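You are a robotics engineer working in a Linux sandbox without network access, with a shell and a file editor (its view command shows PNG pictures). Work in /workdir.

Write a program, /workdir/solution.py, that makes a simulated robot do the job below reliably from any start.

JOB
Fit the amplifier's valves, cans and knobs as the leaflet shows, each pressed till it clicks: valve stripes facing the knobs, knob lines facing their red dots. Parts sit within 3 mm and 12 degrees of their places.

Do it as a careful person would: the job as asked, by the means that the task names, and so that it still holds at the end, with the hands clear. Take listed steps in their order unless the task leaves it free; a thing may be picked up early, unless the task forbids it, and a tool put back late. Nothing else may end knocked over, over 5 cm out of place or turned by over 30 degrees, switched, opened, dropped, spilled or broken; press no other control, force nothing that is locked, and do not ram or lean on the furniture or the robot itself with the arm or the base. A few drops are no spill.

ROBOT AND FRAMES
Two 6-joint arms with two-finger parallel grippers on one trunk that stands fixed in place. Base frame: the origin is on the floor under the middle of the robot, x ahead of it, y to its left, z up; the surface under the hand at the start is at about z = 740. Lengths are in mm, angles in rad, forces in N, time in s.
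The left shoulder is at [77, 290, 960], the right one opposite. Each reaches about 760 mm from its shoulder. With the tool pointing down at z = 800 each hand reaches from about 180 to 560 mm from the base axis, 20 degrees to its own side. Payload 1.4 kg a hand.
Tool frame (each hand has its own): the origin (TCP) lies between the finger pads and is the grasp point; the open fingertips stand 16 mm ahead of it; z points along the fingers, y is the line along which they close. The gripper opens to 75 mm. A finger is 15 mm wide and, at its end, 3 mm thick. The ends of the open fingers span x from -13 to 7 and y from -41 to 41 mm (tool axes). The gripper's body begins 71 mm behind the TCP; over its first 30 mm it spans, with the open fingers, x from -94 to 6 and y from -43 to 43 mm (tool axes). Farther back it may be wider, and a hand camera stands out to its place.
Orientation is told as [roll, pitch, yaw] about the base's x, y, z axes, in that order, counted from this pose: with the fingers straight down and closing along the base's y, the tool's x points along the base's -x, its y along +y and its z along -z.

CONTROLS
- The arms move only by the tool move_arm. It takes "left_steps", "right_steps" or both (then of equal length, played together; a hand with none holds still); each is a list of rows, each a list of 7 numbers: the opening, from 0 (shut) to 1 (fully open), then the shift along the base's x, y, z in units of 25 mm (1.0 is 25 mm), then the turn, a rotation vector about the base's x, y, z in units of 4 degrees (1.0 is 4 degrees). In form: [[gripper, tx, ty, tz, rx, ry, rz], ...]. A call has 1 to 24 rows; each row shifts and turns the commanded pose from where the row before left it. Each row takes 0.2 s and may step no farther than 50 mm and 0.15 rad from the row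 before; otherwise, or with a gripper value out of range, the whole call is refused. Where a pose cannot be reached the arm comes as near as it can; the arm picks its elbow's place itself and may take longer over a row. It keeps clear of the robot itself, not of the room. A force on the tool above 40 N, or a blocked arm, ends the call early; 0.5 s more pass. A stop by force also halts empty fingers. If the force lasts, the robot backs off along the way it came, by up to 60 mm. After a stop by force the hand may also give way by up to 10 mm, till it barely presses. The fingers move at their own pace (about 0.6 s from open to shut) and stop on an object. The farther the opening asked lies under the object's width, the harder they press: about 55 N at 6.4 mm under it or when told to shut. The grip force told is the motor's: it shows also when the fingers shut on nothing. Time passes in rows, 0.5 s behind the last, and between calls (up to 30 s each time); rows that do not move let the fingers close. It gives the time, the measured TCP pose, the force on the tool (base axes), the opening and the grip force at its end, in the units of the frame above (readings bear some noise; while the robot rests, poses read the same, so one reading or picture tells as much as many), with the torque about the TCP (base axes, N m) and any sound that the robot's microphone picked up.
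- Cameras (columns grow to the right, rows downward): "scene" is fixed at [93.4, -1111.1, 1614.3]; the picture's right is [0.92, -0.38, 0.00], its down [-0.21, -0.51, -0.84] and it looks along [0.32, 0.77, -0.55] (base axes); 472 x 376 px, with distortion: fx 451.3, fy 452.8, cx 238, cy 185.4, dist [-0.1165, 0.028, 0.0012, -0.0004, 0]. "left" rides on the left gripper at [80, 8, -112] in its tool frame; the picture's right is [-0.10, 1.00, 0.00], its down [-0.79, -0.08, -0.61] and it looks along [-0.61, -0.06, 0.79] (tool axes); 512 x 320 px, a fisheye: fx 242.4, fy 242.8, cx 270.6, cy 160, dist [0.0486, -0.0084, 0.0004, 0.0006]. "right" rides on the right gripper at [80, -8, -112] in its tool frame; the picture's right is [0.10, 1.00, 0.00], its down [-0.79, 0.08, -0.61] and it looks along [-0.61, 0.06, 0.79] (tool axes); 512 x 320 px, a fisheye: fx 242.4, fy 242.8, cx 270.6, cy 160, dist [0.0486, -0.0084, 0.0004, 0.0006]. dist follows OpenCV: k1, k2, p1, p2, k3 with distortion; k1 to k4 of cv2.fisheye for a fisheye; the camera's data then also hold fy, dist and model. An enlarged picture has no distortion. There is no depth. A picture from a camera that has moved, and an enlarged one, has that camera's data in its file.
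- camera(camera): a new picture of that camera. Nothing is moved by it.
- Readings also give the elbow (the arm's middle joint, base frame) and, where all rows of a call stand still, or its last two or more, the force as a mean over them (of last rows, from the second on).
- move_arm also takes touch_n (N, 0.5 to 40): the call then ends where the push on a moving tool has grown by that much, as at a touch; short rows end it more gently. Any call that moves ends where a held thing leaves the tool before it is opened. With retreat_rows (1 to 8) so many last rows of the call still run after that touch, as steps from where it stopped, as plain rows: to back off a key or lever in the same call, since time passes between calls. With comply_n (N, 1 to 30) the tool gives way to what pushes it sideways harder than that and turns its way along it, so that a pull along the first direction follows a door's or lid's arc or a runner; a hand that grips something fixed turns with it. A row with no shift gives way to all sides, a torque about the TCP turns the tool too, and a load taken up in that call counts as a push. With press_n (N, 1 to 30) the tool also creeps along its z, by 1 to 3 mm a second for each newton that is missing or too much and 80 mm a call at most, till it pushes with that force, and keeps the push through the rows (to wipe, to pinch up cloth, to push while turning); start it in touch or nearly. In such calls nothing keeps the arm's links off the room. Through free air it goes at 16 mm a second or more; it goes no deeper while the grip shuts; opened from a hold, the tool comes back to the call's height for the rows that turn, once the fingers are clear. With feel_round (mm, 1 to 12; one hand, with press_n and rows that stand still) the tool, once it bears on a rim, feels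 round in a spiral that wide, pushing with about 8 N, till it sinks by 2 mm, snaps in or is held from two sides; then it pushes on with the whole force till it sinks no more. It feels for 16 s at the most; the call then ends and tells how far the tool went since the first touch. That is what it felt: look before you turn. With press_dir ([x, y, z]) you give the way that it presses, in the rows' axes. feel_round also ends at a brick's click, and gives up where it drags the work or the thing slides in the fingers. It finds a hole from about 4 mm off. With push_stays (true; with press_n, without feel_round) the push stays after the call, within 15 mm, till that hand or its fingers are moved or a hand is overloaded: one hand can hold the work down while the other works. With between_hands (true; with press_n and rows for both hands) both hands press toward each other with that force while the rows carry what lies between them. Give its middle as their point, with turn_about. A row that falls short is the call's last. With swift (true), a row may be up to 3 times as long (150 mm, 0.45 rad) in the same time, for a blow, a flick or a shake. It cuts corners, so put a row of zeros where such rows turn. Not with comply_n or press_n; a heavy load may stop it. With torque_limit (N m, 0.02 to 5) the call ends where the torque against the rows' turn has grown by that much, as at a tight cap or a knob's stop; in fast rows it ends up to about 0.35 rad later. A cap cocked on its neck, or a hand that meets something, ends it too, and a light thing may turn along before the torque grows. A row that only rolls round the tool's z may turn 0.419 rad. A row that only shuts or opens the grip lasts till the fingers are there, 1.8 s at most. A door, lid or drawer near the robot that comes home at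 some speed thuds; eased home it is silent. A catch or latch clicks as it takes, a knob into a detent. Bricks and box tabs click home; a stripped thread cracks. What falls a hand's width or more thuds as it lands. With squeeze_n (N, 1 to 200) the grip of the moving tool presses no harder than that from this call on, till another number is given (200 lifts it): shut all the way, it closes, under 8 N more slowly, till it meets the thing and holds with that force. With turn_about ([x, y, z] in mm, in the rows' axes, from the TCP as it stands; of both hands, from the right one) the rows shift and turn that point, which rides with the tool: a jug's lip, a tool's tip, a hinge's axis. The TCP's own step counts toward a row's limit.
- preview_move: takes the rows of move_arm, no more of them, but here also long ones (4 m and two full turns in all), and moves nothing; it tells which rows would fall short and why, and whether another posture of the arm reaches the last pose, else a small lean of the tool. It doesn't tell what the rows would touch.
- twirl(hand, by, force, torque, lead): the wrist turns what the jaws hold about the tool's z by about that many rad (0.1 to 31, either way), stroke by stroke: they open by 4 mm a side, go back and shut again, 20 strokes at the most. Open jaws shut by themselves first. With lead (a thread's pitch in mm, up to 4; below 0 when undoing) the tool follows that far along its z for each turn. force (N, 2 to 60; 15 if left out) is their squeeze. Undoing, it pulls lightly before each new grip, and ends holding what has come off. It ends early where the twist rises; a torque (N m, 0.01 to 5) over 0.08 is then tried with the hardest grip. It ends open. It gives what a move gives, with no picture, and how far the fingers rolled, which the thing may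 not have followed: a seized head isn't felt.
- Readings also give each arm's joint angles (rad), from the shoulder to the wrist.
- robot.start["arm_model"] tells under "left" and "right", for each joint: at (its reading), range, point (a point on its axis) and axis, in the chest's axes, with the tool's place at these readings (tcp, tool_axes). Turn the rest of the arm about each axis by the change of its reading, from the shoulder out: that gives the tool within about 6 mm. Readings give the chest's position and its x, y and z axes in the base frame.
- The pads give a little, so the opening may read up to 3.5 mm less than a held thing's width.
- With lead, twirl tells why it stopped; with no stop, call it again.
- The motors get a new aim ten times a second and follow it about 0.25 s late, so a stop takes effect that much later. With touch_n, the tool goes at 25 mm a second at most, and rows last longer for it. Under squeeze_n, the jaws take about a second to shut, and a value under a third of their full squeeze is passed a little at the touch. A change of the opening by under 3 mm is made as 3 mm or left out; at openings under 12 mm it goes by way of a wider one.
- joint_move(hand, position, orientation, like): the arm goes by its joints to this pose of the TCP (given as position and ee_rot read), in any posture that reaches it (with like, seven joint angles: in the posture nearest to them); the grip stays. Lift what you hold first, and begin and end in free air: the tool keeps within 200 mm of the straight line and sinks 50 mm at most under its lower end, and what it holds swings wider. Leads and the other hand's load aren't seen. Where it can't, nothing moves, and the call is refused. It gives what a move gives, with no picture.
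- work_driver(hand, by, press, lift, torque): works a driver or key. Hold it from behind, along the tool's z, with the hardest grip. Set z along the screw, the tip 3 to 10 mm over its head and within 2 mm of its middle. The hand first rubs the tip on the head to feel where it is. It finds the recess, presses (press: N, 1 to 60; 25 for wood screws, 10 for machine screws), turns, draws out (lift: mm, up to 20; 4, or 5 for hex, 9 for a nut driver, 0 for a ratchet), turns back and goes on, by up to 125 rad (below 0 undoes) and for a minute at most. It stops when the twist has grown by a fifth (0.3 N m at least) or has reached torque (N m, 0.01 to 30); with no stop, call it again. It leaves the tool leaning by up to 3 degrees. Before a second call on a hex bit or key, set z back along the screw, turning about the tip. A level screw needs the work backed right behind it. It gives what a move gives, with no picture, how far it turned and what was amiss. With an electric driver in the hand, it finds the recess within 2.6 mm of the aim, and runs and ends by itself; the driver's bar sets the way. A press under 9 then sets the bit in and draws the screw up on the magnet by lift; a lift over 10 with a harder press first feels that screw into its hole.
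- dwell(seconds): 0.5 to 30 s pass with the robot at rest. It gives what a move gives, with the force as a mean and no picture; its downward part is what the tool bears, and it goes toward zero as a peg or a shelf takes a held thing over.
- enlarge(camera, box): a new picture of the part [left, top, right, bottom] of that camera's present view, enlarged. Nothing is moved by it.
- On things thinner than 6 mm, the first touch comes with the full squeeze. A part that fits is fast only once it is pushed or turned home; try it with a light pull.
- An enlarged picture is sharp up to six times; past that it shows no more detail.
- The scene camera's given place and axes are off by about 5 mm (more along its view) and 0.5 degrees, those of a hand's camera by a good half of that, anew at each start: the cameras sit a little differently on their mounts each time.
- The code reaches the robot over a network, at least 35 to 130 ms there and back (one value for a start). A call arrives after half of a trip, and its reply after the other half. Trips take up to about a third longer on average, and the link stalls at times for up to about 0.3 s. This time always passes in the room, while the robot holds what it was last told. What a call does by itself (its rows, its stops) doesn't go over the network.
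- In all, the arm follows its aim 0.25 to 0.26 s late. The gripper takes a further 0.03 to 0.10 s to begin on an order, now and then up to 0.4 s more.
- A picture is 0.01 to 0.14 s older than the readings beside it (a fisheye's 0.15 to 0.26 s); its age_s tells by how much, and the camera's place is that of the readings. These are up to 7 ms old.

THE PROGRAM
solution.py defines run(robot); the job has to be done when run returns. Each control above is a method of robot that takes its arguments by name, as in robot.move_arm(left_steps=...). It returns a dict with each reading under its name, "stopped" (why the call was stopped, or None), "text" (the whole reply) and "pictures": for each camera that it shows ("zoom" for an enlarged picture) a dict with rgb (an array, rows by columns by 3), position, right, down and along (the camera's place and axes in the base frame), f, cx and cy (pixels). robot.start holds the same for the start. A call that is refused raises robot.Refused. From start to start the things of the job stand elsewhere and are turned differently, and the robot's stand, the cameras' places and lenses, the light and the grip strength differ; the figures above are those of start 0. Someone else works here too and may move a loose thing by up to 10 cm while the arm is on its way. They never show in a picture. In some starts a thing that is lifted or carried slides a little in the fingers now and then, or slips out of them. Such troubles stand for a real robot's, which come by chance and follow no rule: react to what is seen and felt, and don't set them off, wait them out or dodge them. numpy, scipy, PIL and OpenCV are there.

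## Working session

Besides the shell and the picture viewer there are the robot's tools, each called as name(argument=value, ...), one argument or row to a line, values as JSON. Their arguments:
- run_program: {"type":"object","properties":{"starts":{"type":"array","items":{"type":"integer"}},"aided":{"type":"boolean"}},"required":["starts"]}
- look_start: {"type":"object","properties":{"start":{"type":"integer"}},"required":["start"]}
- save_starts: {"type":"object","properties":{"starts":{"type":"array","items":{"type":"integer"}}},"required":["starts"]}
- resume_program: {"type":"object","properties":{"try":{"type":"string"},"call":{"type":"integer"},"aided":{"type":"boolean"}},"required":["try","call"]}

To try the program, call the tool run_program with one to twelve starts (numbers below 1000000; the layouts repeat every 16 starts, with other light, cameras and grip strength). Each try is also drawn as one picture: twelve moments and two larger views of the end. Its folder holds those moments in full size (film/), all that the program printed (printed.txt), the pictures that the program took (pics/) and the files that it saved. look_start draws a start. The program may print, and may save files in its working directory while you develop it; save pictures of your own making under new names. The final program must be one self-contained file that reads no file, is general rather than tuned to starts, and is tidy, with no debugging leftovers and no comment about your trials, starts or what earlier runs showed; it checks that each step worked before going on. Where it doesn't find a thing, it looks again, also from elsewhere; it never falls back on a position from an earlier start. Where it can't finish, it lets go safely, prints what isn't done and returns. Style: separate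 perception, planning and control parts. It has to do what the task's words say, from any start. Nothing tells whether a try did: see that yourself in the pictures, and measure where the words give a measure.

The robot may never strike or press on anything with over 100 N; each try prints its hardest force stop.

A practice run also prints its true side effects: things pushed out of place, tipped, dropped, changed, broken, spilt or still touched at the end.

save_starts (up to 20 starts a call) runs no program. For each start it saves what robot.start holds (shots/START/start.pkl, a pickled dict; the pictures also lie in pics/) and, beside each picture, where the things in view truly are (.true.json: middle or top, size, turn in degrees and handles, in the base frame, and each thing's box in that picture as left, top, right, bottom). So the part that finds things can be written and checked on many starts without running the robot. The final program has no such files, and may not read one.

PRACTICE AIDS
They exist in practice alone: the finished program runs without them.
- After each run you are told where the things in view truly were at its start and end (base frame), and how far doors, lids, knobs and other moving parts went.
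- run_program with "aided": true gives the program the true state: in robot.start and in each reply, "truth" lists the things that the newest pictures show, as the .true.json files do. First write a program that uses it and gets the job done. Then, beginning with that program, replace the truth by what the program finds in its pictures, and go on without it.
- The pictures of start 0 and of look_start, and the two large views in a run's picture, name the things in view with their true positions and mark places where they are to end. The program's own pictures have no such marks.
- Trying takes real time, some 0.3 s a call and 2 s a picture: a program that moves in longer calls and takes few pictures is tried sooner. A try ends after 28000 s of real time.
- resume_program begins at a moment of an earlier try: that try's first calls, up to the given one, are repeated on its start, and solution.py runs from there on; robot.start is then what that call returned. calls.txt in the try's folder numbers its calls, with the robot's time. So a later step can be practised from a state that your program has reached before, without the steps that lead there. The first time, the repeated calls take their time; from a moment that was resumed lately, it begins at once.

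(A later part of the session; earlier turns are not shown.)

```bash
cd /workdir; cat src/e_planning.py
```

```text
# ======================================================================================
# Planning: room around the arms, paths, viewpoints and grasps
# ======================================================================================

FINGER = np.array([
    (6, 14, 2), (2, 14, 2), (-2, 14, 2), (5.7, 9, 2.3), (-6, 9, 2.3), (5.3, 3, 2.7), (-2, 3, 2.7), (-10, 2, 2.7),
    (5, -4, 3.2), (-5, -5, 3.3), (-15, -5, 3.3), (4, -12, 4.3), (-8, -13, 4.5), (-21, -13, 4.5),
    (2, -22, 6.3), (-13, -23, 6.5), (-28, -23, 6.5), (0, -33, 9.5), (-19, -34, 9.5), (-37, -34, 9),
    (-3, -49, 13.5), (-26, -49, 13.5), (-48, -49, 12), (-68, -54, 10), (-86, -57, 9)], float)
PALM = np.array([(x, y, -77, 18) for x in (-2, -30, -56, -82) for y in (-30, 0, 30)]
                + [(-44, 0, z, 36) for z in (-105, -135, -165)] + [(-82, 0, -98, 20)]
                + [(x, 0, -122, 14) for x in (0, 22, 44, 64)], float)
TRAVEL_Z = 860.0
FIXED_SOLIDS = [box(np.eye(4), (-500, -1500, 0), (1500, 1500, TABLE_Z - 1.5)),
                box(np.eye(4), (-200, -400, 0), (125, 400, 930))]


def hand_balls(hand, opening):
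    """Balls (x, y, z, radius) that cover a hand, in its tool frame."""
    x, z, r = FINGER.T
    fingers = [np.stack([x, side * (opening / 2 + r), z, r], 1) for side in (-1, 1)]
    sliders = [(x, side * (opening / 2 + 18), -69, 13) for x in (0, -28, -56, -84) for side in (-1, 1)]
    return np.vstack(fingers + [sliders, PALM, (87, 8 * SIDE[hand], -121, 26)])


def part_balls(kind, T):
    """Balls that roughly cover a part."""
    rows = [(*apply(T, (0, 0, z)), 1.15 * r) for r, low, high in kind.drums
            for z in np.linspace(low + min(r, high - low) / 2, high - min(r, high - low) / 2, int((high - low) / r) + 1)]
    return np.array(rows)


def arm_balls(calibration, hand, q, carried):
    """Centres and radii of balls that cover an arm at q, with those `carried` in its tool frame."""
    tool, points, axes = arm_chain(hand, q + calibration.joint_error(hand, q))
    _, shoulder, elbow, wrist, neck, _ = np.moveaxis(points, -2, 0)
    crook = elbow + 55 * unit(np.cross(wrist - elbow, axes[..., 1, :]))
    motor = SIDE[hand] * axes[..., 4, :]
    links = [shoulder + (elbow - shoulder) * k for k in (0.4, 0.6, 0.8, 1)]
    links += [crook + (wrist - crook) * k for k in (0, 0.2, 0.4, 0.6, 0.8, 1)]
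    links += [0.85 * neck + 0.15 * wrist + motor * k for k in (0, 32, 60)]
    centres = np.concatenate([apply(tool, carried[:, :3]), np.stack(links, -2)], -2)
    return (apply(calibration.base(hand, calibration.terms[hand]), centres),
            np.concatenate([carried[:, 3], [55] * 5, [45] * 8]))


def ball_gap(a, a_radii, b, b_radii):
    """The least gap between two sets of balls."""
    square = np.sum(a**2, -1)[..., :, None] + np.sum(b**2, -1)[..., None, :] - 2 * a @ np.swapaxes(b, -1, -2)
    return np.min(np.sqrt(np.maximum(square, 0)) - a_radii[:, None] - b_radii, (-2, -1))


class Room:
    """What one arm must keep clear of: solids, and the other arm as balls."""
    FAR = 40.0

    def __init__(self, calibration, hand, solids, other_arm=None):
        self.calibration, self.hand, self.solids, self.other_arm = calibration, hand, FIXED_SOLIDS + solids, other_arm

    def gaps(self, centres, radii):
        """The gap between each ball and the solids, up to FAR."""
        gaps = np.full(centres.shape[:-1], self.FAR)
        radii = np.broadcast_to(radii, gaps.shape)
        for solid in self.solids:
            reach = np.abs(solid.pose[:3, :3]) @ solid.half + self.FAR / 2
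            near = np.abs(centres[..., 2] - solid.pose[2, 3]) < reach[2] + radii
            for k in (0, 1):
                near &= np.abs(centres[..., k] - solid.pose[k, 3]) < reach[k] + radii
            gaps[near] = np.minimum(gaps[near], solid.distance(centres[near]) - radii[near])
        return gaps

    def clearance(self, q, carried):
        """The arm's least gap to anything, for each row of joint angles."""
        out = []
        for rows in np.array_split(q, len(q) // 200 + 1):
            centres, radii = arm_balls(self.calibration, self.hand, rows, carried)
            gap = self.gaps(centres, radii).min(-1, initial=self.FAR)
            if self.other_arm is not None:
                gap = np.minimum(gap, ball_gap(centres, radii, *self.other_arm))
            out.append(gap)
        return np.concatenate(out)

    def rate(self, tools, carried, wanted=None):
        """Joint margin and clearance at tool poses; the clearance is -FAR where they are out of reach."""
        q, margin = self.calibration.joints(self.hand, tools)
        within = margin > 0.03 if wanted is None else wanted & (margin > 0.03)
        gap = np.full(len(q), -self.FAR)
        gap[within] = self.clearance(q[within], carried)
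        return margin, gap


def joint_travel(a, b):
    """About how far (mm) the hand moves between two postures."""
    return np.linalg.norm((b - a) * [480, 480, 400, 240, 190, 130], axis=-1)


def plan_path(room, start, goal, carried, rng):
    """Postures from start to goal with clear straight runs between them, or None."""
    ends = room.clearance(np.array([start, goal]), carried)

    def clear(a, b):
        q = np.linspace(a, b, int(joint_travel(a, b) / 10) + 2)
        needed = np.minimum(ends[0] + 0.12 * joint_travel(start, q), ends[1] + 0.12 * joint_travel(goal, q))
        return np.all(room.clearance(q, carried) >= np.minimum(needed - 1, 16))

    if clear(start, goal):
        return [start, goal]
    trees = [[[start]], [[goal]]]
    for attempt in range(500):
        grown, other = trees[attempt % 2], trees[1 - attempt % 2]
        aim = start + rng.uniform() * (goal - start) + rng.normal(size=6) * [0.25, 0.3, 0.3, 0.4, 0.4, 0.5]
        aim = np.clip(aim - [0, 0.3, 0, 0, 0, 0], JOINT_LOW + [0, 0.5, 0.5, 0.1, 0.3, 0.1], JOINT_HIGH - [0, 0, 0.4, 0.1, 0.3, 0.1])
        branch = min(grown, key=lambda path: joint_travel(path[-1], aim))
        aim = branch[-1] + (aim - branch[-1]) * min(1, rng.uniform(40, 250) / joint_travel(branch[-1], aim))
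        if not clear(branch[-1], aim):
            continue
        grown.append(branch + [aim])
        meets = min(other, key=lambda path: joint_travel(path[-1], aim))
        if clear(aim, meets[-1]):
            path = branch + [aim] + meets[::-1]
            path = path[::-1] if attempt % 2 else path
            short, i = [start], 0
            while i < len(path) - 1:
                i = next(j for j in range(len(path) - 1, i, -1) if j == i + 1 or clear(path[i], path[j]))
                short.append(path[i])
            return short
    return None


def lifted(room, q, carried):
    """A posture above q in which the hand would pass over loose parts; q itself if there is none."""
    tool = room.calibration.tool(room.hand, q)
    rise = TRAVEL_Z - np.min(apply(tool, carried[:, :3])[:, 2] - carried[:, 3])
    inward = unit((SHOULDERS[room.hand] - tool[:3, 3]) * [1, 1, 0])
    shifts = np.array([rise * (share * UP + back * inward) for share in (1, 0.6) for back in (0, 0.5, 1)])
    tools = pose(tool[:3, :3], tool[:3, 3] + shifts)
    margin, gap = room.rate(tools, carried)
    good = np.flatnonzero((margin > 0.05) & (gap > 16))
    return room.calibration.joints(room.hand, tools[good[0]])[0] if rise > 15 and len(good) else q


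def plan_trip(room, start, goal, carried, rng):
    """Postures that lead to the goal, well above the table unless the way is short; or None."""
    stops = [start, goal]
    if joint_travel(start, goal) > 170:
        stops[1:1] = [lifted(room, q, carried) for q in stops]
    legs = [plan_path(room, a, b, carried, rng) for a, b in zip(stops, stops[1:]) if a is not b]
    if any(leg is None for leg in legs):
        legs = [plan_path(room, start, goal, carried, rng)]
    return legs[0] and [q for leg in legs for q in leg[1:]]


def plan_escape(room, tool, carried):
    """The best short straight way out of a tight place, as a tool pose; or None."""
    back = -tool[:3, 2]
    ways = np.vstack([unit(np.array([back, UP, back + UP])), all_axes(40)])
    tools = pose(tool[:3, :3], tool[:3, 3] + ways[:, None] * np.array([5, 10, 20, 30, 45])[:, None])
    margin, gap = (values.reshape(len(ways), -1) for values in room.rate(tools.reshape(-1, 4, 4), carried))
    worth = 2 * np.minimum(gap, 6).min(1) + np.minimum(gap, 12).mean(1) + 2 * ways @ (back + UP)
    worth[margin.min(1) <= 0.03] = -np.inf
    return tools[np.argmax(worth), -1] if np.isfinite(worth.max()) else None


def viewpoints(room, target, distances, carried, rng, flattest, count=8000):
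    """Clear postures whose camera sees the target past the fingers, and the tool's pose in each."""
    azimuth = rng.uniform(-np.pi, np.pi, count)
    height = rng.uniform(np.sin(flattest * DEG), 1, count)
    outward = np.stack([np.cos(azimuth) * np.sqrt(1 - height**2), np.sin(azimuth) * np.sqrt(1 - height**2), height], 1)
    sight = along_axis(-outward, target + outward * rng.uniform(*distances, (count, 1)))
    aside = turn(2, rng.uniform(-np.pi, np.pi, count)) @ turn(1, rng.uniform(-0.3, 0.3, count)) \
        @ turn(0, rng.uniform(-0.4, -0.2, count))
    tools = sight @ pose(aside) @ inverse(room.calibration.mount(room.hand))
    q, margin = room.calibration.joints(room.hand, tools)
    good = np.flatnonzero((margin > 0.08) & (np.abs(q[:, 4] - np.pi / 2) < 1.1))[:700]
    good = good[room.clearance(q[good], carried) > 16][:250]
    return q[good], tools[good]


def plan_view(room, now, carried, target, distances, earlier, worth, rng, flattest=25):
    """The best posture for another view of a target, or None. worth(eyes) rates places for the camera."""
    q, tools = viewpoints(room, target, distances, carried, rng, flattest)
    if len(q) == 0:
        return None
    eyes = apply(tools, room.calibration.mount(room.hand)[:3, 3])
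    cost = joint_travel(now, q) / 1500 + np.linalg.norm(eyes - target, axis=1) / 250 - worth(eyes)
    cost += np.maximum(TRAVEL_Z - tools[:, 2, 3], 0) / 100
    for view in earlier:
        alike = (unit(eyes - target) @ unit(view.camera[:3, 3] - target))
        cost += 2 * np.exp((np.abs(alike) - 1) / 0.18)
        cost += 0.5 * np.exp(-np.sum((q - view.q)[:, 3:]**2, 1) / 0.8) * (view.hand == room.hand)
    return q[np.argmin(cost)]


def clear_share(eyes, points, solids, balls):
    """The share of the points that each eye sees."""
    return 1 - hidden(eyes[:, None], points, solids, balls).mean(1)


def sight_worth(part, eyes, solids, balls, mark=2.0):
    """How much each eye would show of a part's outline and of where its mark may be."""
    kind = part.kind
    outline = lathe([(kind.pieces[0][0, 0], z) for z in (2, min(kind.top - 1, 18), kind.top * 0.8)], 60)
    worth = 4 * clear_share(eyes, apply(part.pose, outline), solids, balls)
    if kind.facing is not None:
        odds = np.roll(part.odds, 7).reshape(24, 15).sum(1)
        angles = 15 * np.flatnonzero(odds > 0.01)
        points, normals = mark_patches(kind)
        points, normals = apply(part.pose, points[3, angles]), normals[angles] @ part.pose[:3, :3].T
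        seen = face_on(eyes[:, None], points, normals) * ~hidden(eyes[:, None], points, solids, balls)
        worth += mark * seen @ odds[odds > 0.01]
    return worth


ROLLS = 24
PITCHES = np.arange(-180, 180, 15) * DEG
HANDOVER_COST = 2.5
SWEEP_COST = 3.0
MEETING_ZONE = np.array([[270, -220, 820], [520, 220, 1060]])


def grasp_poses(roll, pitch, height, depth):
    """Tool poses in a part's frame, with the fingertips `depth` past a point of its axis."""
    roll, pitch, height, depth = np.broadcast_arrays(roll, pitch, height, depth)
    pad = PAD * [1, 1, 0] + (16 - depth[..., None]) * UP
    return pose(turn(2, roll) @ turn(1, pitch) @ TOOL_DOWN, height[..., None] * UP) @ pose(p=-pad)


def grip_depth(kind):
    return 10 if kind.top > 20 else 7


@functools.cache
def grasps_of(kind):
    """The usual grasps, by roll (first index) and by height and pitch (second index)."""
    pitch, height = np.meshgrid(PITCHES, kind.grips)
    return grasp_poses(np.arange(ROLLS)[:, None] * 2 * np.pi / ROLLS, pitch.ravel(), height.ravel(), grip_depth(kind))


def centred(grasp):
    """The grasp after the pads have brought the part's axis midway between them."""
    part = inverse(grasp)
    axis, point = part[:3, 2], part[:3, 3]
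    point = point + axis * ((PAD - point) @ axis)
    R = rotation(np.cross(axis, unit(axis * [1, 0, 1])))
    return inverse(pose(R, point * [1, 0, 1] - R @ point) @ part)


def gap_cost(gap):
    return np.where(gap > -1.5, 8 / np.maximum(gap, 2)**1.5 + 2 * np.maximum(2 - gap, 0), np.inf)


def margin_cost(margin):
    return np.where(margin > 0.03, 0.04 / np.maximum(margin, 0.03), np.inf)


def open_width(kind):
    return kind.width + 14


def backed_off(tools, by):
    return tools @ pose(p=-by * UP)


def stay_cost(room, kind, part, tools, opening, lift):
    """The cost of each tool pose for taking a part from its pose, or for leaving it there:
    the open hand moves along its fingers, and the shut hand straight up."""
    opened, shut = hand_balls(room.hand, opening), hand_balls(room.hand, kind.width)
    margin, gap = room.rate(tools, opened)
    for poses, carried in ((backed_off(tools, 20), opened), (backed_off(tools, 45), opened),
                           (shifted(tools, lift / 2 * UP), shut), (shifted(tools, lift * UP), shut)):
        more = room.rate(poses, carried, np.isfinite(gap_cost(gap)))
        margin, gap = np.minimum(margin, more[0]), np.minimum(gap, more[1])
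    cost = gap_cost(gap) + margin_cost(margin)
    some = np.isfinite(cost)
    cost[some] += 0.5 * gap_cost(own_gap(kind, inverse(part) @ tools[some], opened))
    return cost


def own_gap(kind, grasps, opened):
    """The open hand's least gap to the part itself, on its way in."""
    centres = apply(np.array([backed_off(grasps, by) for by in (0, 15, 30)]), opened[:, :3])
    gaps = [solid.distance(centres) - opened[:, 3] for solid in part_solids(kind, np.eye(4))]
    return np.min(gaps, (0, 1, 3), initial=99)


def wrist_load(calibration, hand, tools):
    """The most that a wrist joint bends (rad) for each newton that the pads push down with."""
    q = calibration.joints(hand, tools)[0]
    tool, points, axes = arm_chain(hand, q)
    torque = np.sum(np.cross(apply(tool, PAD)[..., None, :] - points, UP) * axes, -1) / 1000
    return np.abs(torque / JOINT_STIFFNESS).max(-1)


def fit_costs(room, kind, home, grasps):
    """The cost of fitting a part with each grasp."""
    tools = (home @ grasps).reshape(-1, 4, 4)
    cost = stay_cost(room, kind, home, tools, open_width(kind) - 4, kind.hover + 8)
    cost += 40 * wrist_load(room.calibration, room.hand, tools) + 1.5 * (1 + tools[:, 2, 2])
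    return cost.reshape(grasps.shape[:-2])


def hands_gap(kind, hand, mine, others):
    """The gap between both open hands, for grasps of the one and of the other on the same part."""
    a, b = (np.float32(hand_balls(h, open_width(kind))) for h in (hand, OTHER[hand]))
    relative = np.float32(inverse(mine) @ others)
    return np.concatenate([ball_gap(a[:, :3], a[:, 3], apply(some, b[:, :3]), b[:, 3])
                           for some in np.array_split(relative, len(relative) // 200 + 1)])


def meeting_cost(gap):
    return np.where(gap > 3, HANDOVER_COST + 1.5 * gap_cost(gap - 2), np.inf)


@functools.cache
def grasp_costs(kind):
    """What counts against each usual height and pitch by itself."""
    return 0.5 * gap_cost(own_gap(kind, grasps_of(kind)[0], hand_balls("left", open_width(kind))))


@functools.cache
def handover_costs(kind):
    """The cost of a handover by the right hand's roll from the left's, the left's grasp and the right's."""
    grasps = grasps_of(kind)
    parts = along_axis(all_axes(80), MEETING_ZONE.mean(0)) @ pose(p=-kind.middle)
    left, right = (np.float32(backward(hand, parts[:, None, None] @ grasps)[1] > 0.15) for hand in HANDS)
    ways = np.array([np.tensordot(left, np.roll(right, -roll, 1), ((0, 1), (0, 1))) for roll in range(ROLLS)])
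    own = grasp_costs(kind)
    apart = np.einsum("ai,rbi->rab", grasps[0, :, :3, 2], grasps[:, :, :3, 2]) < 0.5
    roll, a, b = np.nonzero((ways >= 3) & apart & (own[:, None] + own < 2))
    costs = np.full(ways.shape, np.inf)
    costs[roll, a, b] = meeting_cost(hands_gap(kind, "left", grasps[0, a], grasps[roll, b])) + 6 / ways[roll, a, b]
    return costs


def grasp_values(rooms, kind, home):
    """For each hand, the cost from each usual grasp until the part is home, by way of any handovers."""
    values = {hand: fit_costs(rooms[hand], kind, home, grasps_of(kind)) for hand in HANDS}
    if kind.facing is None:
        values = {hand: np.tile(value.min(0), (ROLLS, 1)) for hand, value in values.items()}
    costs, own = handover_costs(kind), grasp_costs(kind)
    for _ in range(3):
        for roll in range(ROLLS):
            values["left"] = np.minimum(values["left"], np.min(
                costs[roll] + np.roll(values["right"] + own, -roll, 0)[:, None], 2))
            values["right"] = np.minimum(values["right"], np.min(
                costs[roll].T + np.roll(values["left"] + own, roll, 0)[:, None], 2))
    return values


def expected_values(part, values):
    """The values of grasps by their roll from a part's x, given the odds of where its mark is."""
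    odds = np.roll(part.odds, 180 // ROLLS).reshape(ROLLS, -1).sum(1)
    expected = sum(chance * np.roll(np.minimum(values, 20), roll, 0) for roll, chance in enumerate(odds))
    on_base = np.repeat(np.array(part.kind.grips) < 20, len(PITCHES))
    return expected + 1.0 * on_base * (part.kind.is_valve and not part.oriented(20))


@dataclass
class Pick:
    cost: float
    hand: str = None
    way: np.ndarray = None      # tool poses from the approach to the grasp
    opening: float = 0.0
    grasp: np.ndarray = None    # the grasp once the fingers have lined the part up


def pick_options(room, part, values, shunned):
    """Tool poses that would grip a part, the grasps that they give and their costs, the cheapest first.
    A lying part may be met askew, as it swivels between the closing fingers."""
    kind, lying = part.kind, part.lying
    up = np.arctan2(part.pose[2, 1], part.pose[2, 0]) if lying else 0.0
    options = np.meshgrid(up + np.arange(0, 360, 7.5) * DEG, np.arange(len(PITCHES)), np.arange(len(kind.grips)),
                          (0, 3, 6) if lying else (0,), np.array((0, -15, 15, -30, 30) if lying else (0,)) * DEG)
    roll, pitch, grip, shallow, askew = (option.ravel() for option in options)
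    height = np.array(kind.grips)[grip]
    grasps = grasp_poses(roll, PITCHES[pitch], height, np.maximum(grip_depth(kind) - shallow, 3))
    pivot = apply(part.pose, height[:, None] * UP)
    tools = pose(turn(2, askew), pivot) @ shifted(part.pose @ grasps, -pivot)
    cost = expected_values(part, values)[np.rint(roll * ROLLS / (2 * np.pi)).astype(int) % ROLLS, grip * len(PITCHES) + pitch]
    cost += 0.02 * shallow**2 + 9 * askew**2 + 1.5 * np.abs(tools[:, 2, 1])
    for tool in shunned:
        cost += 3 * np.exp(-np.sum((tools - tool)[:, :3, :3]**2, (1, 2)))
    order = np.flatnonzero((tools[:, 2, 2] < -0.15) & (room.calibration.joints(room.hand, tools)[1] > 0.03))
    order = order[np.argsort(cost[order])]
    return tools[order], grasps[order], cost[order]


def sweep_ways(room, part, tools, opening, side):
    """Ways for the open hand to come down round a lying part and to draw it aside with one finger,
    away from what it lies against; and their costs."""
    kind, opened = part.kind, hand_balls(room.hand, opening)
    aside = side * unit(tools[:, :3, 1] * [1, 1, 0])
    slack = (opening - kind.width) / 2
    entry = shifted(tools, (slack - 5) * aside + 0.55 * kind.width / 2 * UP + 5 * UP)
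    ends = shifted(tools, (slack + 11) * aside)
    ways = np.stack([backed_off(entry, 45), entry, shifted(entry, 16 * aside), ends], 1)
    core = apply(part.pose, np.linspace(0.1, 0.9, 5)[:, None] * kind.top * UP) + (slack + 11) * aside[:, None]
    free = room.gaps(core + 8 * UP, kind.width / 2).min(1) > 2
    cost = np.where(free, SWEEP_COST, np.inf)
    for poses in (ways[:, 1], ways[:, 3], ways[:, 2], ways[:, 0], shifted(ends, 30 * UP)):
        margin, gap = room.rate(poses, opened, np.isfinite(cost))
        cost += 0.4 * (gap_cost(gap) + margin_cost(margin))
    some = np.isfinite(cost)
    cost[some] += 0.5 * gap_cost(own_gap(kind, inverse(part.pose) @ entry[some], opened))
    return ways, cost


def plan_pick(room, part, values, shunned):
    """The best way for a hand to pick a part up, unlike the `shunned` tool poses."""
    kind, best = part.kind, Pick(np.inf)
    tools, grasps, costs = pick_options(room, part, values, shunned)
    for some in np.array_split(np.arange(len(costs)), len(costs) // 300 + 1):
        if len(some) == 0 or costs[some[0]] + 0.4 > best.cost:
            break
        ways = np.stack([backed_off(tools[some], 45), tools[some]], 1)
        choices = [(opening, ways, stay_cost(room, kind, part.pose, tools[some], opening, 30))
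                   for opening in kind.width + np.array((8, 14, 24) if part.lying else (8, 14))]
        if part.lying and costs[some[0]] + SWEEP_COST < min(best.cost, *((costs[some] + cost).min() for _, _, cost in choices)):
            choices += [(kind.width + 16, *sweep_ways(room, part, tools[some], kind.width + 16, side)) for side in (-1, 1)]
        for opening, ways, cost in choices:
            k = np.argmin(costs[some] + cost)
            if costs[some[k]] + cost[k] < best.cost:
                best = Pick(costs[some[k]] + cost[k], room.hand, ways[k], opening, grasps[some[k]])
    return best


def plan_rest(room, kind, grasp, rng, count=3000):
    """The tool pose that sets a held part down on a free piece of the table, or None."""
    tilts = {True: (90,), False: (0, 90, 180)}[kind.is_valve]
    R = turn(2, rng.uniform(0, 7, count)) @ turn(1, rng.choice(tilts, count) * DEG) @ turn(2, rng.uniform(0, 7, count))
    height = np.where(np.abs(R[:, 2, 2]) > 0.5, kind.top, kind.width) / 2 + TABLE_Z + 1
    middles = np.stack([rng.uniform(340, 600, count), SIDE[room.hand] * rng.uniform(100, 500, count), height], 1)
    parts = pose(R, middles) @ pose(p=-kind.middle)
    space = np.min([solid.distance(middles) for solid in room.solids[1:]], 0) - kind.top / 2
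    cost = np.where(space > 30, 30 / np.maximum(space, 1) + 1 - R[:, 2, 2], np.inf)
    some = np.isfinite(cost)
    cost[some] += stay_cost(room, kind, parts[some], parts[some] @ grasp, open_width(kind), 30)
    return parts[np.argmin(cost)] @ grasp if np.isfinite(cost.min()) else None


def meeting_poses(room, kind, grasp, rng):
    """Poses between the arms at which a hand can hold a part and let go of it, and what counts against each."""
    parts = pose(Rotation.random(4000, rng).as_matrix(), rng.uniform(*MEETING_ZONE, (4000, 3))) @ pose(p=-kind.middle)
    carried = np.vstack([hand_balls(room.hand, open_width(kind)), part_balls(kind, inverse(grasp))])
    margin, gap = room.rate(parts @ grasp, carried)
    margin = np.minimum(margin, room.calibration.joints(room.hand, backed_off(parts @ grasp, 60))[1])
    keep = np.flatnonzero((margin > 0.1) & (gap > 15))[:400]
    return parts[keep], margin_cost(margin[keep]) + (apply(parts[keep], kind.middle)[:, 2] - TABLE_Z) / 300


def plan_showing(room, now, part, grasp, rng):
    """A posture that turns a held part's unseen sides toward the other arm's camera, or None."""
    kind, directions = part.kind, all_axes(120)
    hand = hand_balls(room.hand, kind.width)
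    worth = sight_worth(Part(kind, np.eye(4), part.odds), kind.middle + 220 * directions, [],
                        (apply(grasp, hand[:, :3]), hand[:, 3]), 8)
    parts, cost = meeting_poses(room, kind, grasp, rng)
    if len(parts) == 0:
        return None
    middles = apply(parts, kind.middle)
    toward = unit(unit(SHOULDERS[OTHER[room.hand]] + (80, 0, 0) - middles) + 0.8 * UP)
    near = np.exp((np.einsum("pi,pij,dj->pd", toward, parts[:, :3, :3], directions) - 1) / 0.08)
    q = room.calibration.joints(room.hand, parts @ grasp)[0]
    cost += joint_travel(now, q) / 800 - near @ worth / near.sum(1) + np.abs(middles[:, 1] - 60 * SIDE[room.hand]) / 200
    return q[np.argmin(cost)]


@dataclass
class Meeting:
    cost: float
    giver: np.ndarray = None    # the giver's posture
    grasp: np.ndarray = None    # the taker's grasp


def plan_meeting(rooms, kind, giver, grasp, values, rng):
    """Where the giver should hold a part, and how the other hand should take it."""
    taker, calibration = OTHER[giver], rooms[giver].calibration
    grasps = grasps_of(kind).reshape(-1, 4, 4)
    cost = (values + grasp_costs(kind)).ravel()
    some = np.flatnonzero(np.isfinite(cost) & (grasps[:, :3, 2] @ grasp[:3, 2] < 0.6))
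    cost = cost[some] + meeting_cost(hands_gap(kind, giver, grasp, grasps[some]))
    keep = np.argsort(cost)[:250]
    grasps, cost = grasps[some[keep]], cost[keep]

    parts, holding = meeting_poses(rooms[giver], kind, grasp, rng)
    tools = parts[:, None] @ grasps
    cost = cost + holding[:, None] \
        + margin_cost(np.minimum(*(calibration.joints(taker, backed_off(tools, by))[1] for by in (0, 60))) - 0.05)
    for k, j in zip(*np.unravel_index(np.argsort(cost, None)[:300], cost.shape)):
        if not np.isfinite(cost[k, j]):
            break
        ways = {hand: calibration.joints(hand, np.array([tool, backed_off(tool, 60)]))[0]
                for hand, tool in ((giver, parts[k] @ grasp), (taker, tools[k, j]))}
        hands = {hand: hand_balls(hand, open_width(kind)) for hand in HANDS}
        (a, a_radii), (b, b_radii) = (arm_balls(calibration, hand, ways[hand], hands[hand]) for hand in HANDS)
        links = len(hands[giver])
        apart = min(ball_gap(a[0, links:], a_radii[links:], b[0], b_radii), ball_gap(a[0], a_radii, b[0, links:], b_radii[links:]))
        if apart > 15 and all(rooms[hand].clearance(ways[hand], hands[hand]).min() > 12 for hand in HANDS):
            return Meeting(cost[k, j], ways[giver][0], grasps[j])
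    return Meeting(np.inf)
```

```bash
cd /workdir; cat src/f_control.py; cat dev/hook.py
```

```text
# ======================================================================================
# Control
# ======================================================================================

class Trouble(Exception):
    """A step did not work out."""


class Arms:
    """Drives the arms by their joints' readings, and takes calibrated pictures."""
    STICTION = np.array([0.1, 0.33, 0.12, 0.2, 0.2, 0.15]) * DEG
    FISHEYE = (np.array([[242.4, 0, 270.6], [0, 242.8, 160], [0, 0, 1]]), np.array([0.0486, -0.0084, 0.0004, 0.0006]))

    def __init__(self, robot, calibration):
        self.robot, self.calibration = robot, calibration
        self.reply = robot.start
        self.command = {hand: self.read_pose(hand) for hand in HANDS}
        self.opening = {hand: FULL_OPENING for hand in HANDS}
        self.sounds = []

    def read_pose(self, hand):
        R = Rotation.from_euler("xyz", self.reply[f"{hand}_ee_rot"]).as_matrix()
        return pose(R @ TOOL_DOWN, self.reply[f"{hand}_position"])

    def joints(self, hand):
        return backward(hand, self.read_pose(hand))[0]

    def aim(self, hand):
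        return backward(hand, self.command[hand])[0]

    def tool(self, hand):
        q = self.joints(hand)
        return self.calibration.tool(hand, q, self.aim(hand) - q)

    def width(self, hand):
        return self.reply[f"{hand}_gripper_width"]

    def force(self, hand):
        return np.array(self.reply.get(f"{hand}_mean force", self.reply[f"{hand}_ft_force"]), float)

    def play(self, hand, postures, rest=0, **options):
        """Commands one posture per row, then `rest` still rows. Raises Trouble at a stop."""
        poses = list(forward(hand, np.reshape(postures, (-1, 6))))
        poses += [poses[-1] if poses else self.command[hand]] * rest
        for first in range(0, len(poses), 24):
            rows = []
            for T in poses[first:first + 24]:
                before, self.command[hand] = self.command[hand], T
                rows.append([float(self.opening[hand] / FULL_OPENING), *((T[:3, 3] - before[:3, 3]) / 25).tolist(),
                             *(rotation_vector(T[:3, :3] @ before[:3, :3].T) / (4 * DEG)).tolist()])
            self.reply = self.robot.move_arm(**{f"{hand}_steps": rows}, **options)
            self.sounds += [line for line in self.reply["text"].splitlines() if line.startswith("heard")]
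            if self.reply["stopped"] or "out of reach" in self.reply["text"]:
                why = self.reply["stopped"] or "a row fell short"
                self.relax(hand)
                raise Trouble(f"the {hand} arm: {why}")

    def relax(self, hand):
        """Makes the pose that the arm has come to its commanded pose."""
        self.wait()
        self.command[hand] = self.read_pose(hand)
        try:
            self.reply = self.robot.joint_move(
                hand=hand, position=self.reply[f"{hand}_position"], orientation=self.reply[f"{hand}_ee_rot"],
                like=self.reply[f"{hand}_joint angles"])
        except self.robot.Refused:
            pass

    def follow(self, hand, path, step=40.0, rest=0):
        """Moves through postures at up to `step` mm a row, gently at both ends."""
        path = np.vstack([self.aim(hand), *path])
        fine = np.vstack([np.linspace(a, b, 12, endpoint=False) for a, b in zip(path, path[1:])] + [path[-1]])
        far, angle = distance(forward(hand, fine[:-1]), forward(hand, fine[1:]))
        along = np.concatenate([[0], np.cumsum(np.maximum(far / step, angle / min(0.13, step / 150)) + 1e-9)])
        count = int(np.ceil(along[-1])) + 2
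        speed = np.minimum(np.minimum(np.arange(count) + 1, np.arange(count, 0, -1)) / 3, 1)
        marks = np.cumsum(speed) / speed.sum() * along[-1]
        self.play(hand, np.stack([np.interp(marks, along, column) for column in fine.T], 1), rest)

    def slide(self, hand, T, step=15.0, rest=0):
        """Moves the tool in a straight line, leading each joint by its friction."""
        q, margin = self.calibration.joints(hand, straight(self.tool(hand), T, 8))
        if margin.min() < 0:
            raise Trouble(f"the {hand} arm cannot reach along its way")
        heading = np.diff(np.vstack([self.joints(hand), q]), axis=0)
        self.follow(hand, q + self.STICTION * np.clip(heading / self.STICTION, -1, 1), step, rest)

    def settle(self, hand, T, tolerance, point=PAD, weights=(1, 1, 1), tries=10):
        """Corrects the command until a point of the tool is within tolerance of its place at T."""
        goal = self.calibration.joints(hand, T)[0]
        for _ in range(tries):
            tool = self.tool(hand)
            miss = apply(T, point) - apply(tool, point)
            if np.linalg.norm(miss * weights) < tolerance and distance(tool, T)[1] < 1.0 * DEG:
                return True
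            error = goal - self.calibration.joints(hand, tool)[0]
            lag = self.aim(hand) - self.joints(hand)
            slack = np.maximum(self.STICTION - lag * np.sign(error), 0) * np.clip(error / (0.1 * DEG), -1, 1)
            self.play(hand, self.aim(hand) + np.clip(0.8 * error + 0.6 * slack, -0.015, 0.015), 1)
        return False

    def push(self, hand, force):
        """One stroke in which the pads bear on with a force, by leading the soft joints."""
        q = self.joints(hand)
        lever = forward(hand, q)[:3, :3] @ PAD / 1000
        lead = jacobian(hand, q).T @ np.concatenate([force, np.cross(lever, force)]) / JOINT_STIFFNESS
        try:
            self.play(hand, q + lead * np.array([0.2, 0.4, 0.6, 0.75, 0.9, 1, 1, 1, 0.7, 0.4, 0.15, 0, 0])[:, None])
        except Trouble:
            pass    # a stop on force has ended the stroke, which is all it could do anyway

    def clicked(self):
        """Whether a click was heard since the last time of asking."""
        heard, self.sounds = any("snap" in sound or "click" in sound for sound in self.sounds), []
        return heard

    def set_opening(self, hand, opening):
        self.opening[hand] = min(opening, FULL_OPENING)
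        self.play(hand, [], 2)

    def shut(self, hand):
        self.opening[hand] = 0.0
        self.play(hand, [], 4)

    def wait(self):
        self.reply = self.robot.dwell(seconds=0.5)

    def look(self, hand, target, radius):
        """An enlarged picture of the ball about the target."""
        x, y, z = apply(inverse(self.tool(hand) @ self.calibration.mount(hand)), target)
        z = max(z, 30)
        ends = np.array([[(x - radius, y), (x + radius, y), (x, y)]]) / z
        left, right, middle = cv2.fisheye.distortPoints(ends, *self.FISHEYE)[0]
        row = np.clip(middle[1], 5, 315)
        window = [np.clip(left[0], 0, 480), row - 4, np.clip(right[0], 32, 512), row + 4]
        picture = self.robot.enlarge(camera=hand, box=[int(round(v)) for v in window])["pictures"]["zoom"]
        axes = Rotation.from_matrix(np.array([picture["right"], picture["down"], picture["along"]]).T).as_matrix()
        q = backward(hand, pose(axes, picture["position"]) @ inverse(camera_mount(hand)))[0]
        view = View(picture, None)
        view.hand, view.q, view.lag, view.width = hand, q, self.aim(hand) - q, self.width(hand)
        view.camera = self.calibration.camera(view)
        return view


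import pickle, time, traceback, os
cv2.setNumThreads(1)
np.set_printoptions(precision=1,suppress=True,linewidth=200)
ZC={'rect':35,'powe':36,'driv':23,'scre':34.5,'volu':9,'tone':9}
class G: f=None; views=[]; truth=None; amp=None; fitter=None; depth=0; calls=0; t0=0
def P(*a): print(f"{G.fitter.arms.reply['time'] if G.fitter else 0:6.0f} #{G.calls:<4d}"+' '*G.depth,*a,file=G.f,flush=True)
def note(tr):
    if tr:
        G.truth=tr
        for t in tr:
            if t['name']=='valve amplifier': G.amp=pose(turn(2,t['yaw']*DEG),(*t['centre'][:2],795))
def terr(part,frame=None):
    if not G.truth or G.amp is None or not G.fitter.calibration.places: return ''
    W=G.fitter.calibration.amplifier@inverse(G.amp); c=apply(part.pose,(0,0,ZC[part.kind.name[:4]])); ts=[t for t in G.truth if t['name']==part.kind.name]
    if not ts: return 'unseen'
    t=min(ts,key=lambda t:np.linalg.norm(apply(W,np.array(t['centre'],float))-c)); tilt=np.degrees(np.arccos(np.clip(part.pose[2,2],-1,1))); s=f"err{c-apply(W,np.array(t['centre'],float))} tilt {tilt:.0f}/{t['tilt']:.0f}"
    if t['tilt']<12 and part.kind.facing: s+=f" roll {wrapped(np.arctan2(part.pose[1,0],part.pose[0,0])-np.arctan2(W[1,0],W[0,0])-part.kind.facing-t['yaw']*DEG)/DEG:.0f}"
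    return s
class Bot:
    def __init__(s,r): s.r=r; s.start=r.start; s.Refused=r.Refused; note(r.start.get('truth'))
    def __getattr__(s,n):
        def call(**k):
            r=getattr(s.r,n)(**k); G.calls+=1
            if n=='enlarge': G.truth=None; note(r.get('truth'))
            else:
                ex=[l for l in r['text'].split('\n') if not l.startswith(('left_','right_','chest','time'))and 'joints allow' not in l and l.strip()]
                if ex: P('>>',n,' | '.join(ex)[:300])
            return r
        return call
def spy(cls,name,before=None,after=None):
    old=getattr(cls,name)
    def new(s,*a,**k):
        if before: P(name,before(s,*a,**k))
        G.depth+=1
        try: r=old(s,*a,**k)
        except Trouble as e: G.depth-=1; P(name,'TROUBLE',e); raise
        G.depth-=1
        if after:
            x=after(s,r,*a,**k)
            if x is not None: P(name+':',x)
        return r
    setattr(cls,name,new)
def fspy(name,after):
    old=globals()[name]
    def new(*a,**k):
        r=old(*a,**k); x=after(r,*a,**k)
        if x is not None: P(name+':',x)
        return r
    globals()[name]=new
def saveview(s,v,hand,target,radius,search=False):
    o=OTHER[hand]; fr=traceback.extract_stack(); tag='/'.join(f.name for f in fr if f.name in ('find_amplifier','scan','examine','sight_in','inspect','hand_over','fit','align','check_home','review'))
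    G.views.append(dict(jpg=cv2.imencode('.jpg',v.rgb[...,::-1],[cv2.IMWRITE_JPEG_QUALITY,95,cv2.IMWRITE_JPEG_SAMPLING_FACTOR,cv2.IMWRITE_JPEG_SAMPLING_FACTOR_444])[1],tag=tag,f=v.f,centre=v.centre,hand=hand,q=v.q,lag=v.lag,width=v.width,other=(s.arms.joints(o),s.arms.width(o)),truth=G.truth,
      camera=v.camera,on_plate=v.on_plate,balls=v.balls,scale=v.scale(target),amp=s.calibration.amplifier if s.calibration.places else None,call=G.calls,held=s.holder and (s.holder,s.part.kind.name,s.grasp.copy(),s.arms.tool(s.holder),id(s.part),s.part.oriented()),fitted=[(k.name,p) for k,p in s.scene.fitted],loose=[(p.kind.name,p.pose.copy(),p.oriented()) for p in s.scene.loose],boards=list(s.scene.boards),leaflet=s.scene.leaflet)); v.index=len(G.views)-1
def dump(): pickle.dump(dict(views=G.views,cal=(G.fitter.calibration.terms,G.fitter.calibration.places),amp=G.amp),open('data.pkl','wb'))
D6=np.array([1,1,1,57.3,57.3,57.3])
spy(Rig,'look',None,saveview)
spy(Rig,'survey',lambda s:'',lambda s,r:f"views {len(G.views)} boards {[b[:2,3] for b in s.scene.boards]} leaf {None if s.scene.leaflet is None else (s.scene.leaflet[:2,3],round(np.arctan2(s.scene.leaflet[1,0],s.scene.leaflet[0,0])/DEG))} "+' '.join(f"{p.kind.name[:2]}{p.middle.round().astype(int)}" for p in s.scene.loose))
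spy(Fitter,'examine',lambda s,p,h:f"{p.kind.name} {h} {p.middle}",lambda s,r,p,h:f"v{[v.index for v in r]} {p.middle} {terr(p)} oriented {p.oriented()} n={len(s.scene.loose)}")
fspy('plan_pick',lambda r,room,part,*a:None if r.hand is None or G.depth<2 else f"{r.hand} cost {r.cost:.1f} open {r.opening} way {len(r.way)} z {r.way[-1][:3,2]*10}")
spy(Fitter,'sight_in',None,lambda s,r,h,p,v,way:f"v{len(G.views)-1} shift {r[0,:3,3]-way[0,:3,3]} {terr(p)}")
spy(Fitter,'grip',None,lambda s,r,h,*a:f"width {s.arms.width(h)}")
fspy('fit_held',lambda r,kind,T,tool,views,sol,play:f"v{[(v.index,v.hand[0]+'P'*v.on_plate) for v in views]} play {play} d{difference(T@pose(p=kind.middle),r[0]@pose(p=kind.middle))[:5]*D6[:5]} score {r[1]:.2f} sight {r[2]:.2f} {terr(Part(kind,r[0]))}")
spy(Fitter,'inspect',None,lambda s,r:f"oriented {s.part.oriented(16)} {s.part.odds[np.arange(-16,17)].sum():.2f}")
fspy('plan_meeting',lambda r,*a:f"{r.cost:.1f}")
spy(Fitter,'hand_over',lambda s,m:s.holder,lambda s,r,m:f"width {s.arms.width(s.holder)}")
spy(Fitter,'fit',lambda s,place,home:f"{s.part.kind.name} {s.holder} z {(home@s.grasp)[:3,2]*10} cost {fit_costs(s.rooms_alone()[s.holder],s.part.kind,home,s.grasp[None])[0]:.1f}",lambda s,r,*a:dump())
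spy(Fitter,'hover',None,lambda s,r,home,h:f"{difference(shifted(home,h*UP),s.held().pose)*D6}")
spy(Fitter,'let_in',None,lambda s,r,home:f"{r} {difference(home,s.held().pose)*D6}")
spy(Arms,'push',None,lambda s,r,h,f:f"{-f[2]:.0f}N z {G.fitter.height():.1f}")
spy(Fitter,'pick_up',lambda *a:''); spy(Fitter,'put_down',lambda *a:''); spy(Fitter,'recover',lambda *a:''); spy(Fitter,'choose'); spy(Fitter,'bring_home')
_init=Fitter.__init__
def init(s,robot): _init(s,robot); G.fitter=s
Fitter.__init__=init
_run=run
def run(robot):
    G.f=open('out.txt','w'); G.t0=time.process_time()
    try: _run(Bot(robot))
    except Exception: P(traceback.format_exc()); print('CRASH',traceback.format_exc().splitlines()[-1])
    P('cpu',round(time.process_time()-G.t0),'views',len(G.views)); dump()
```

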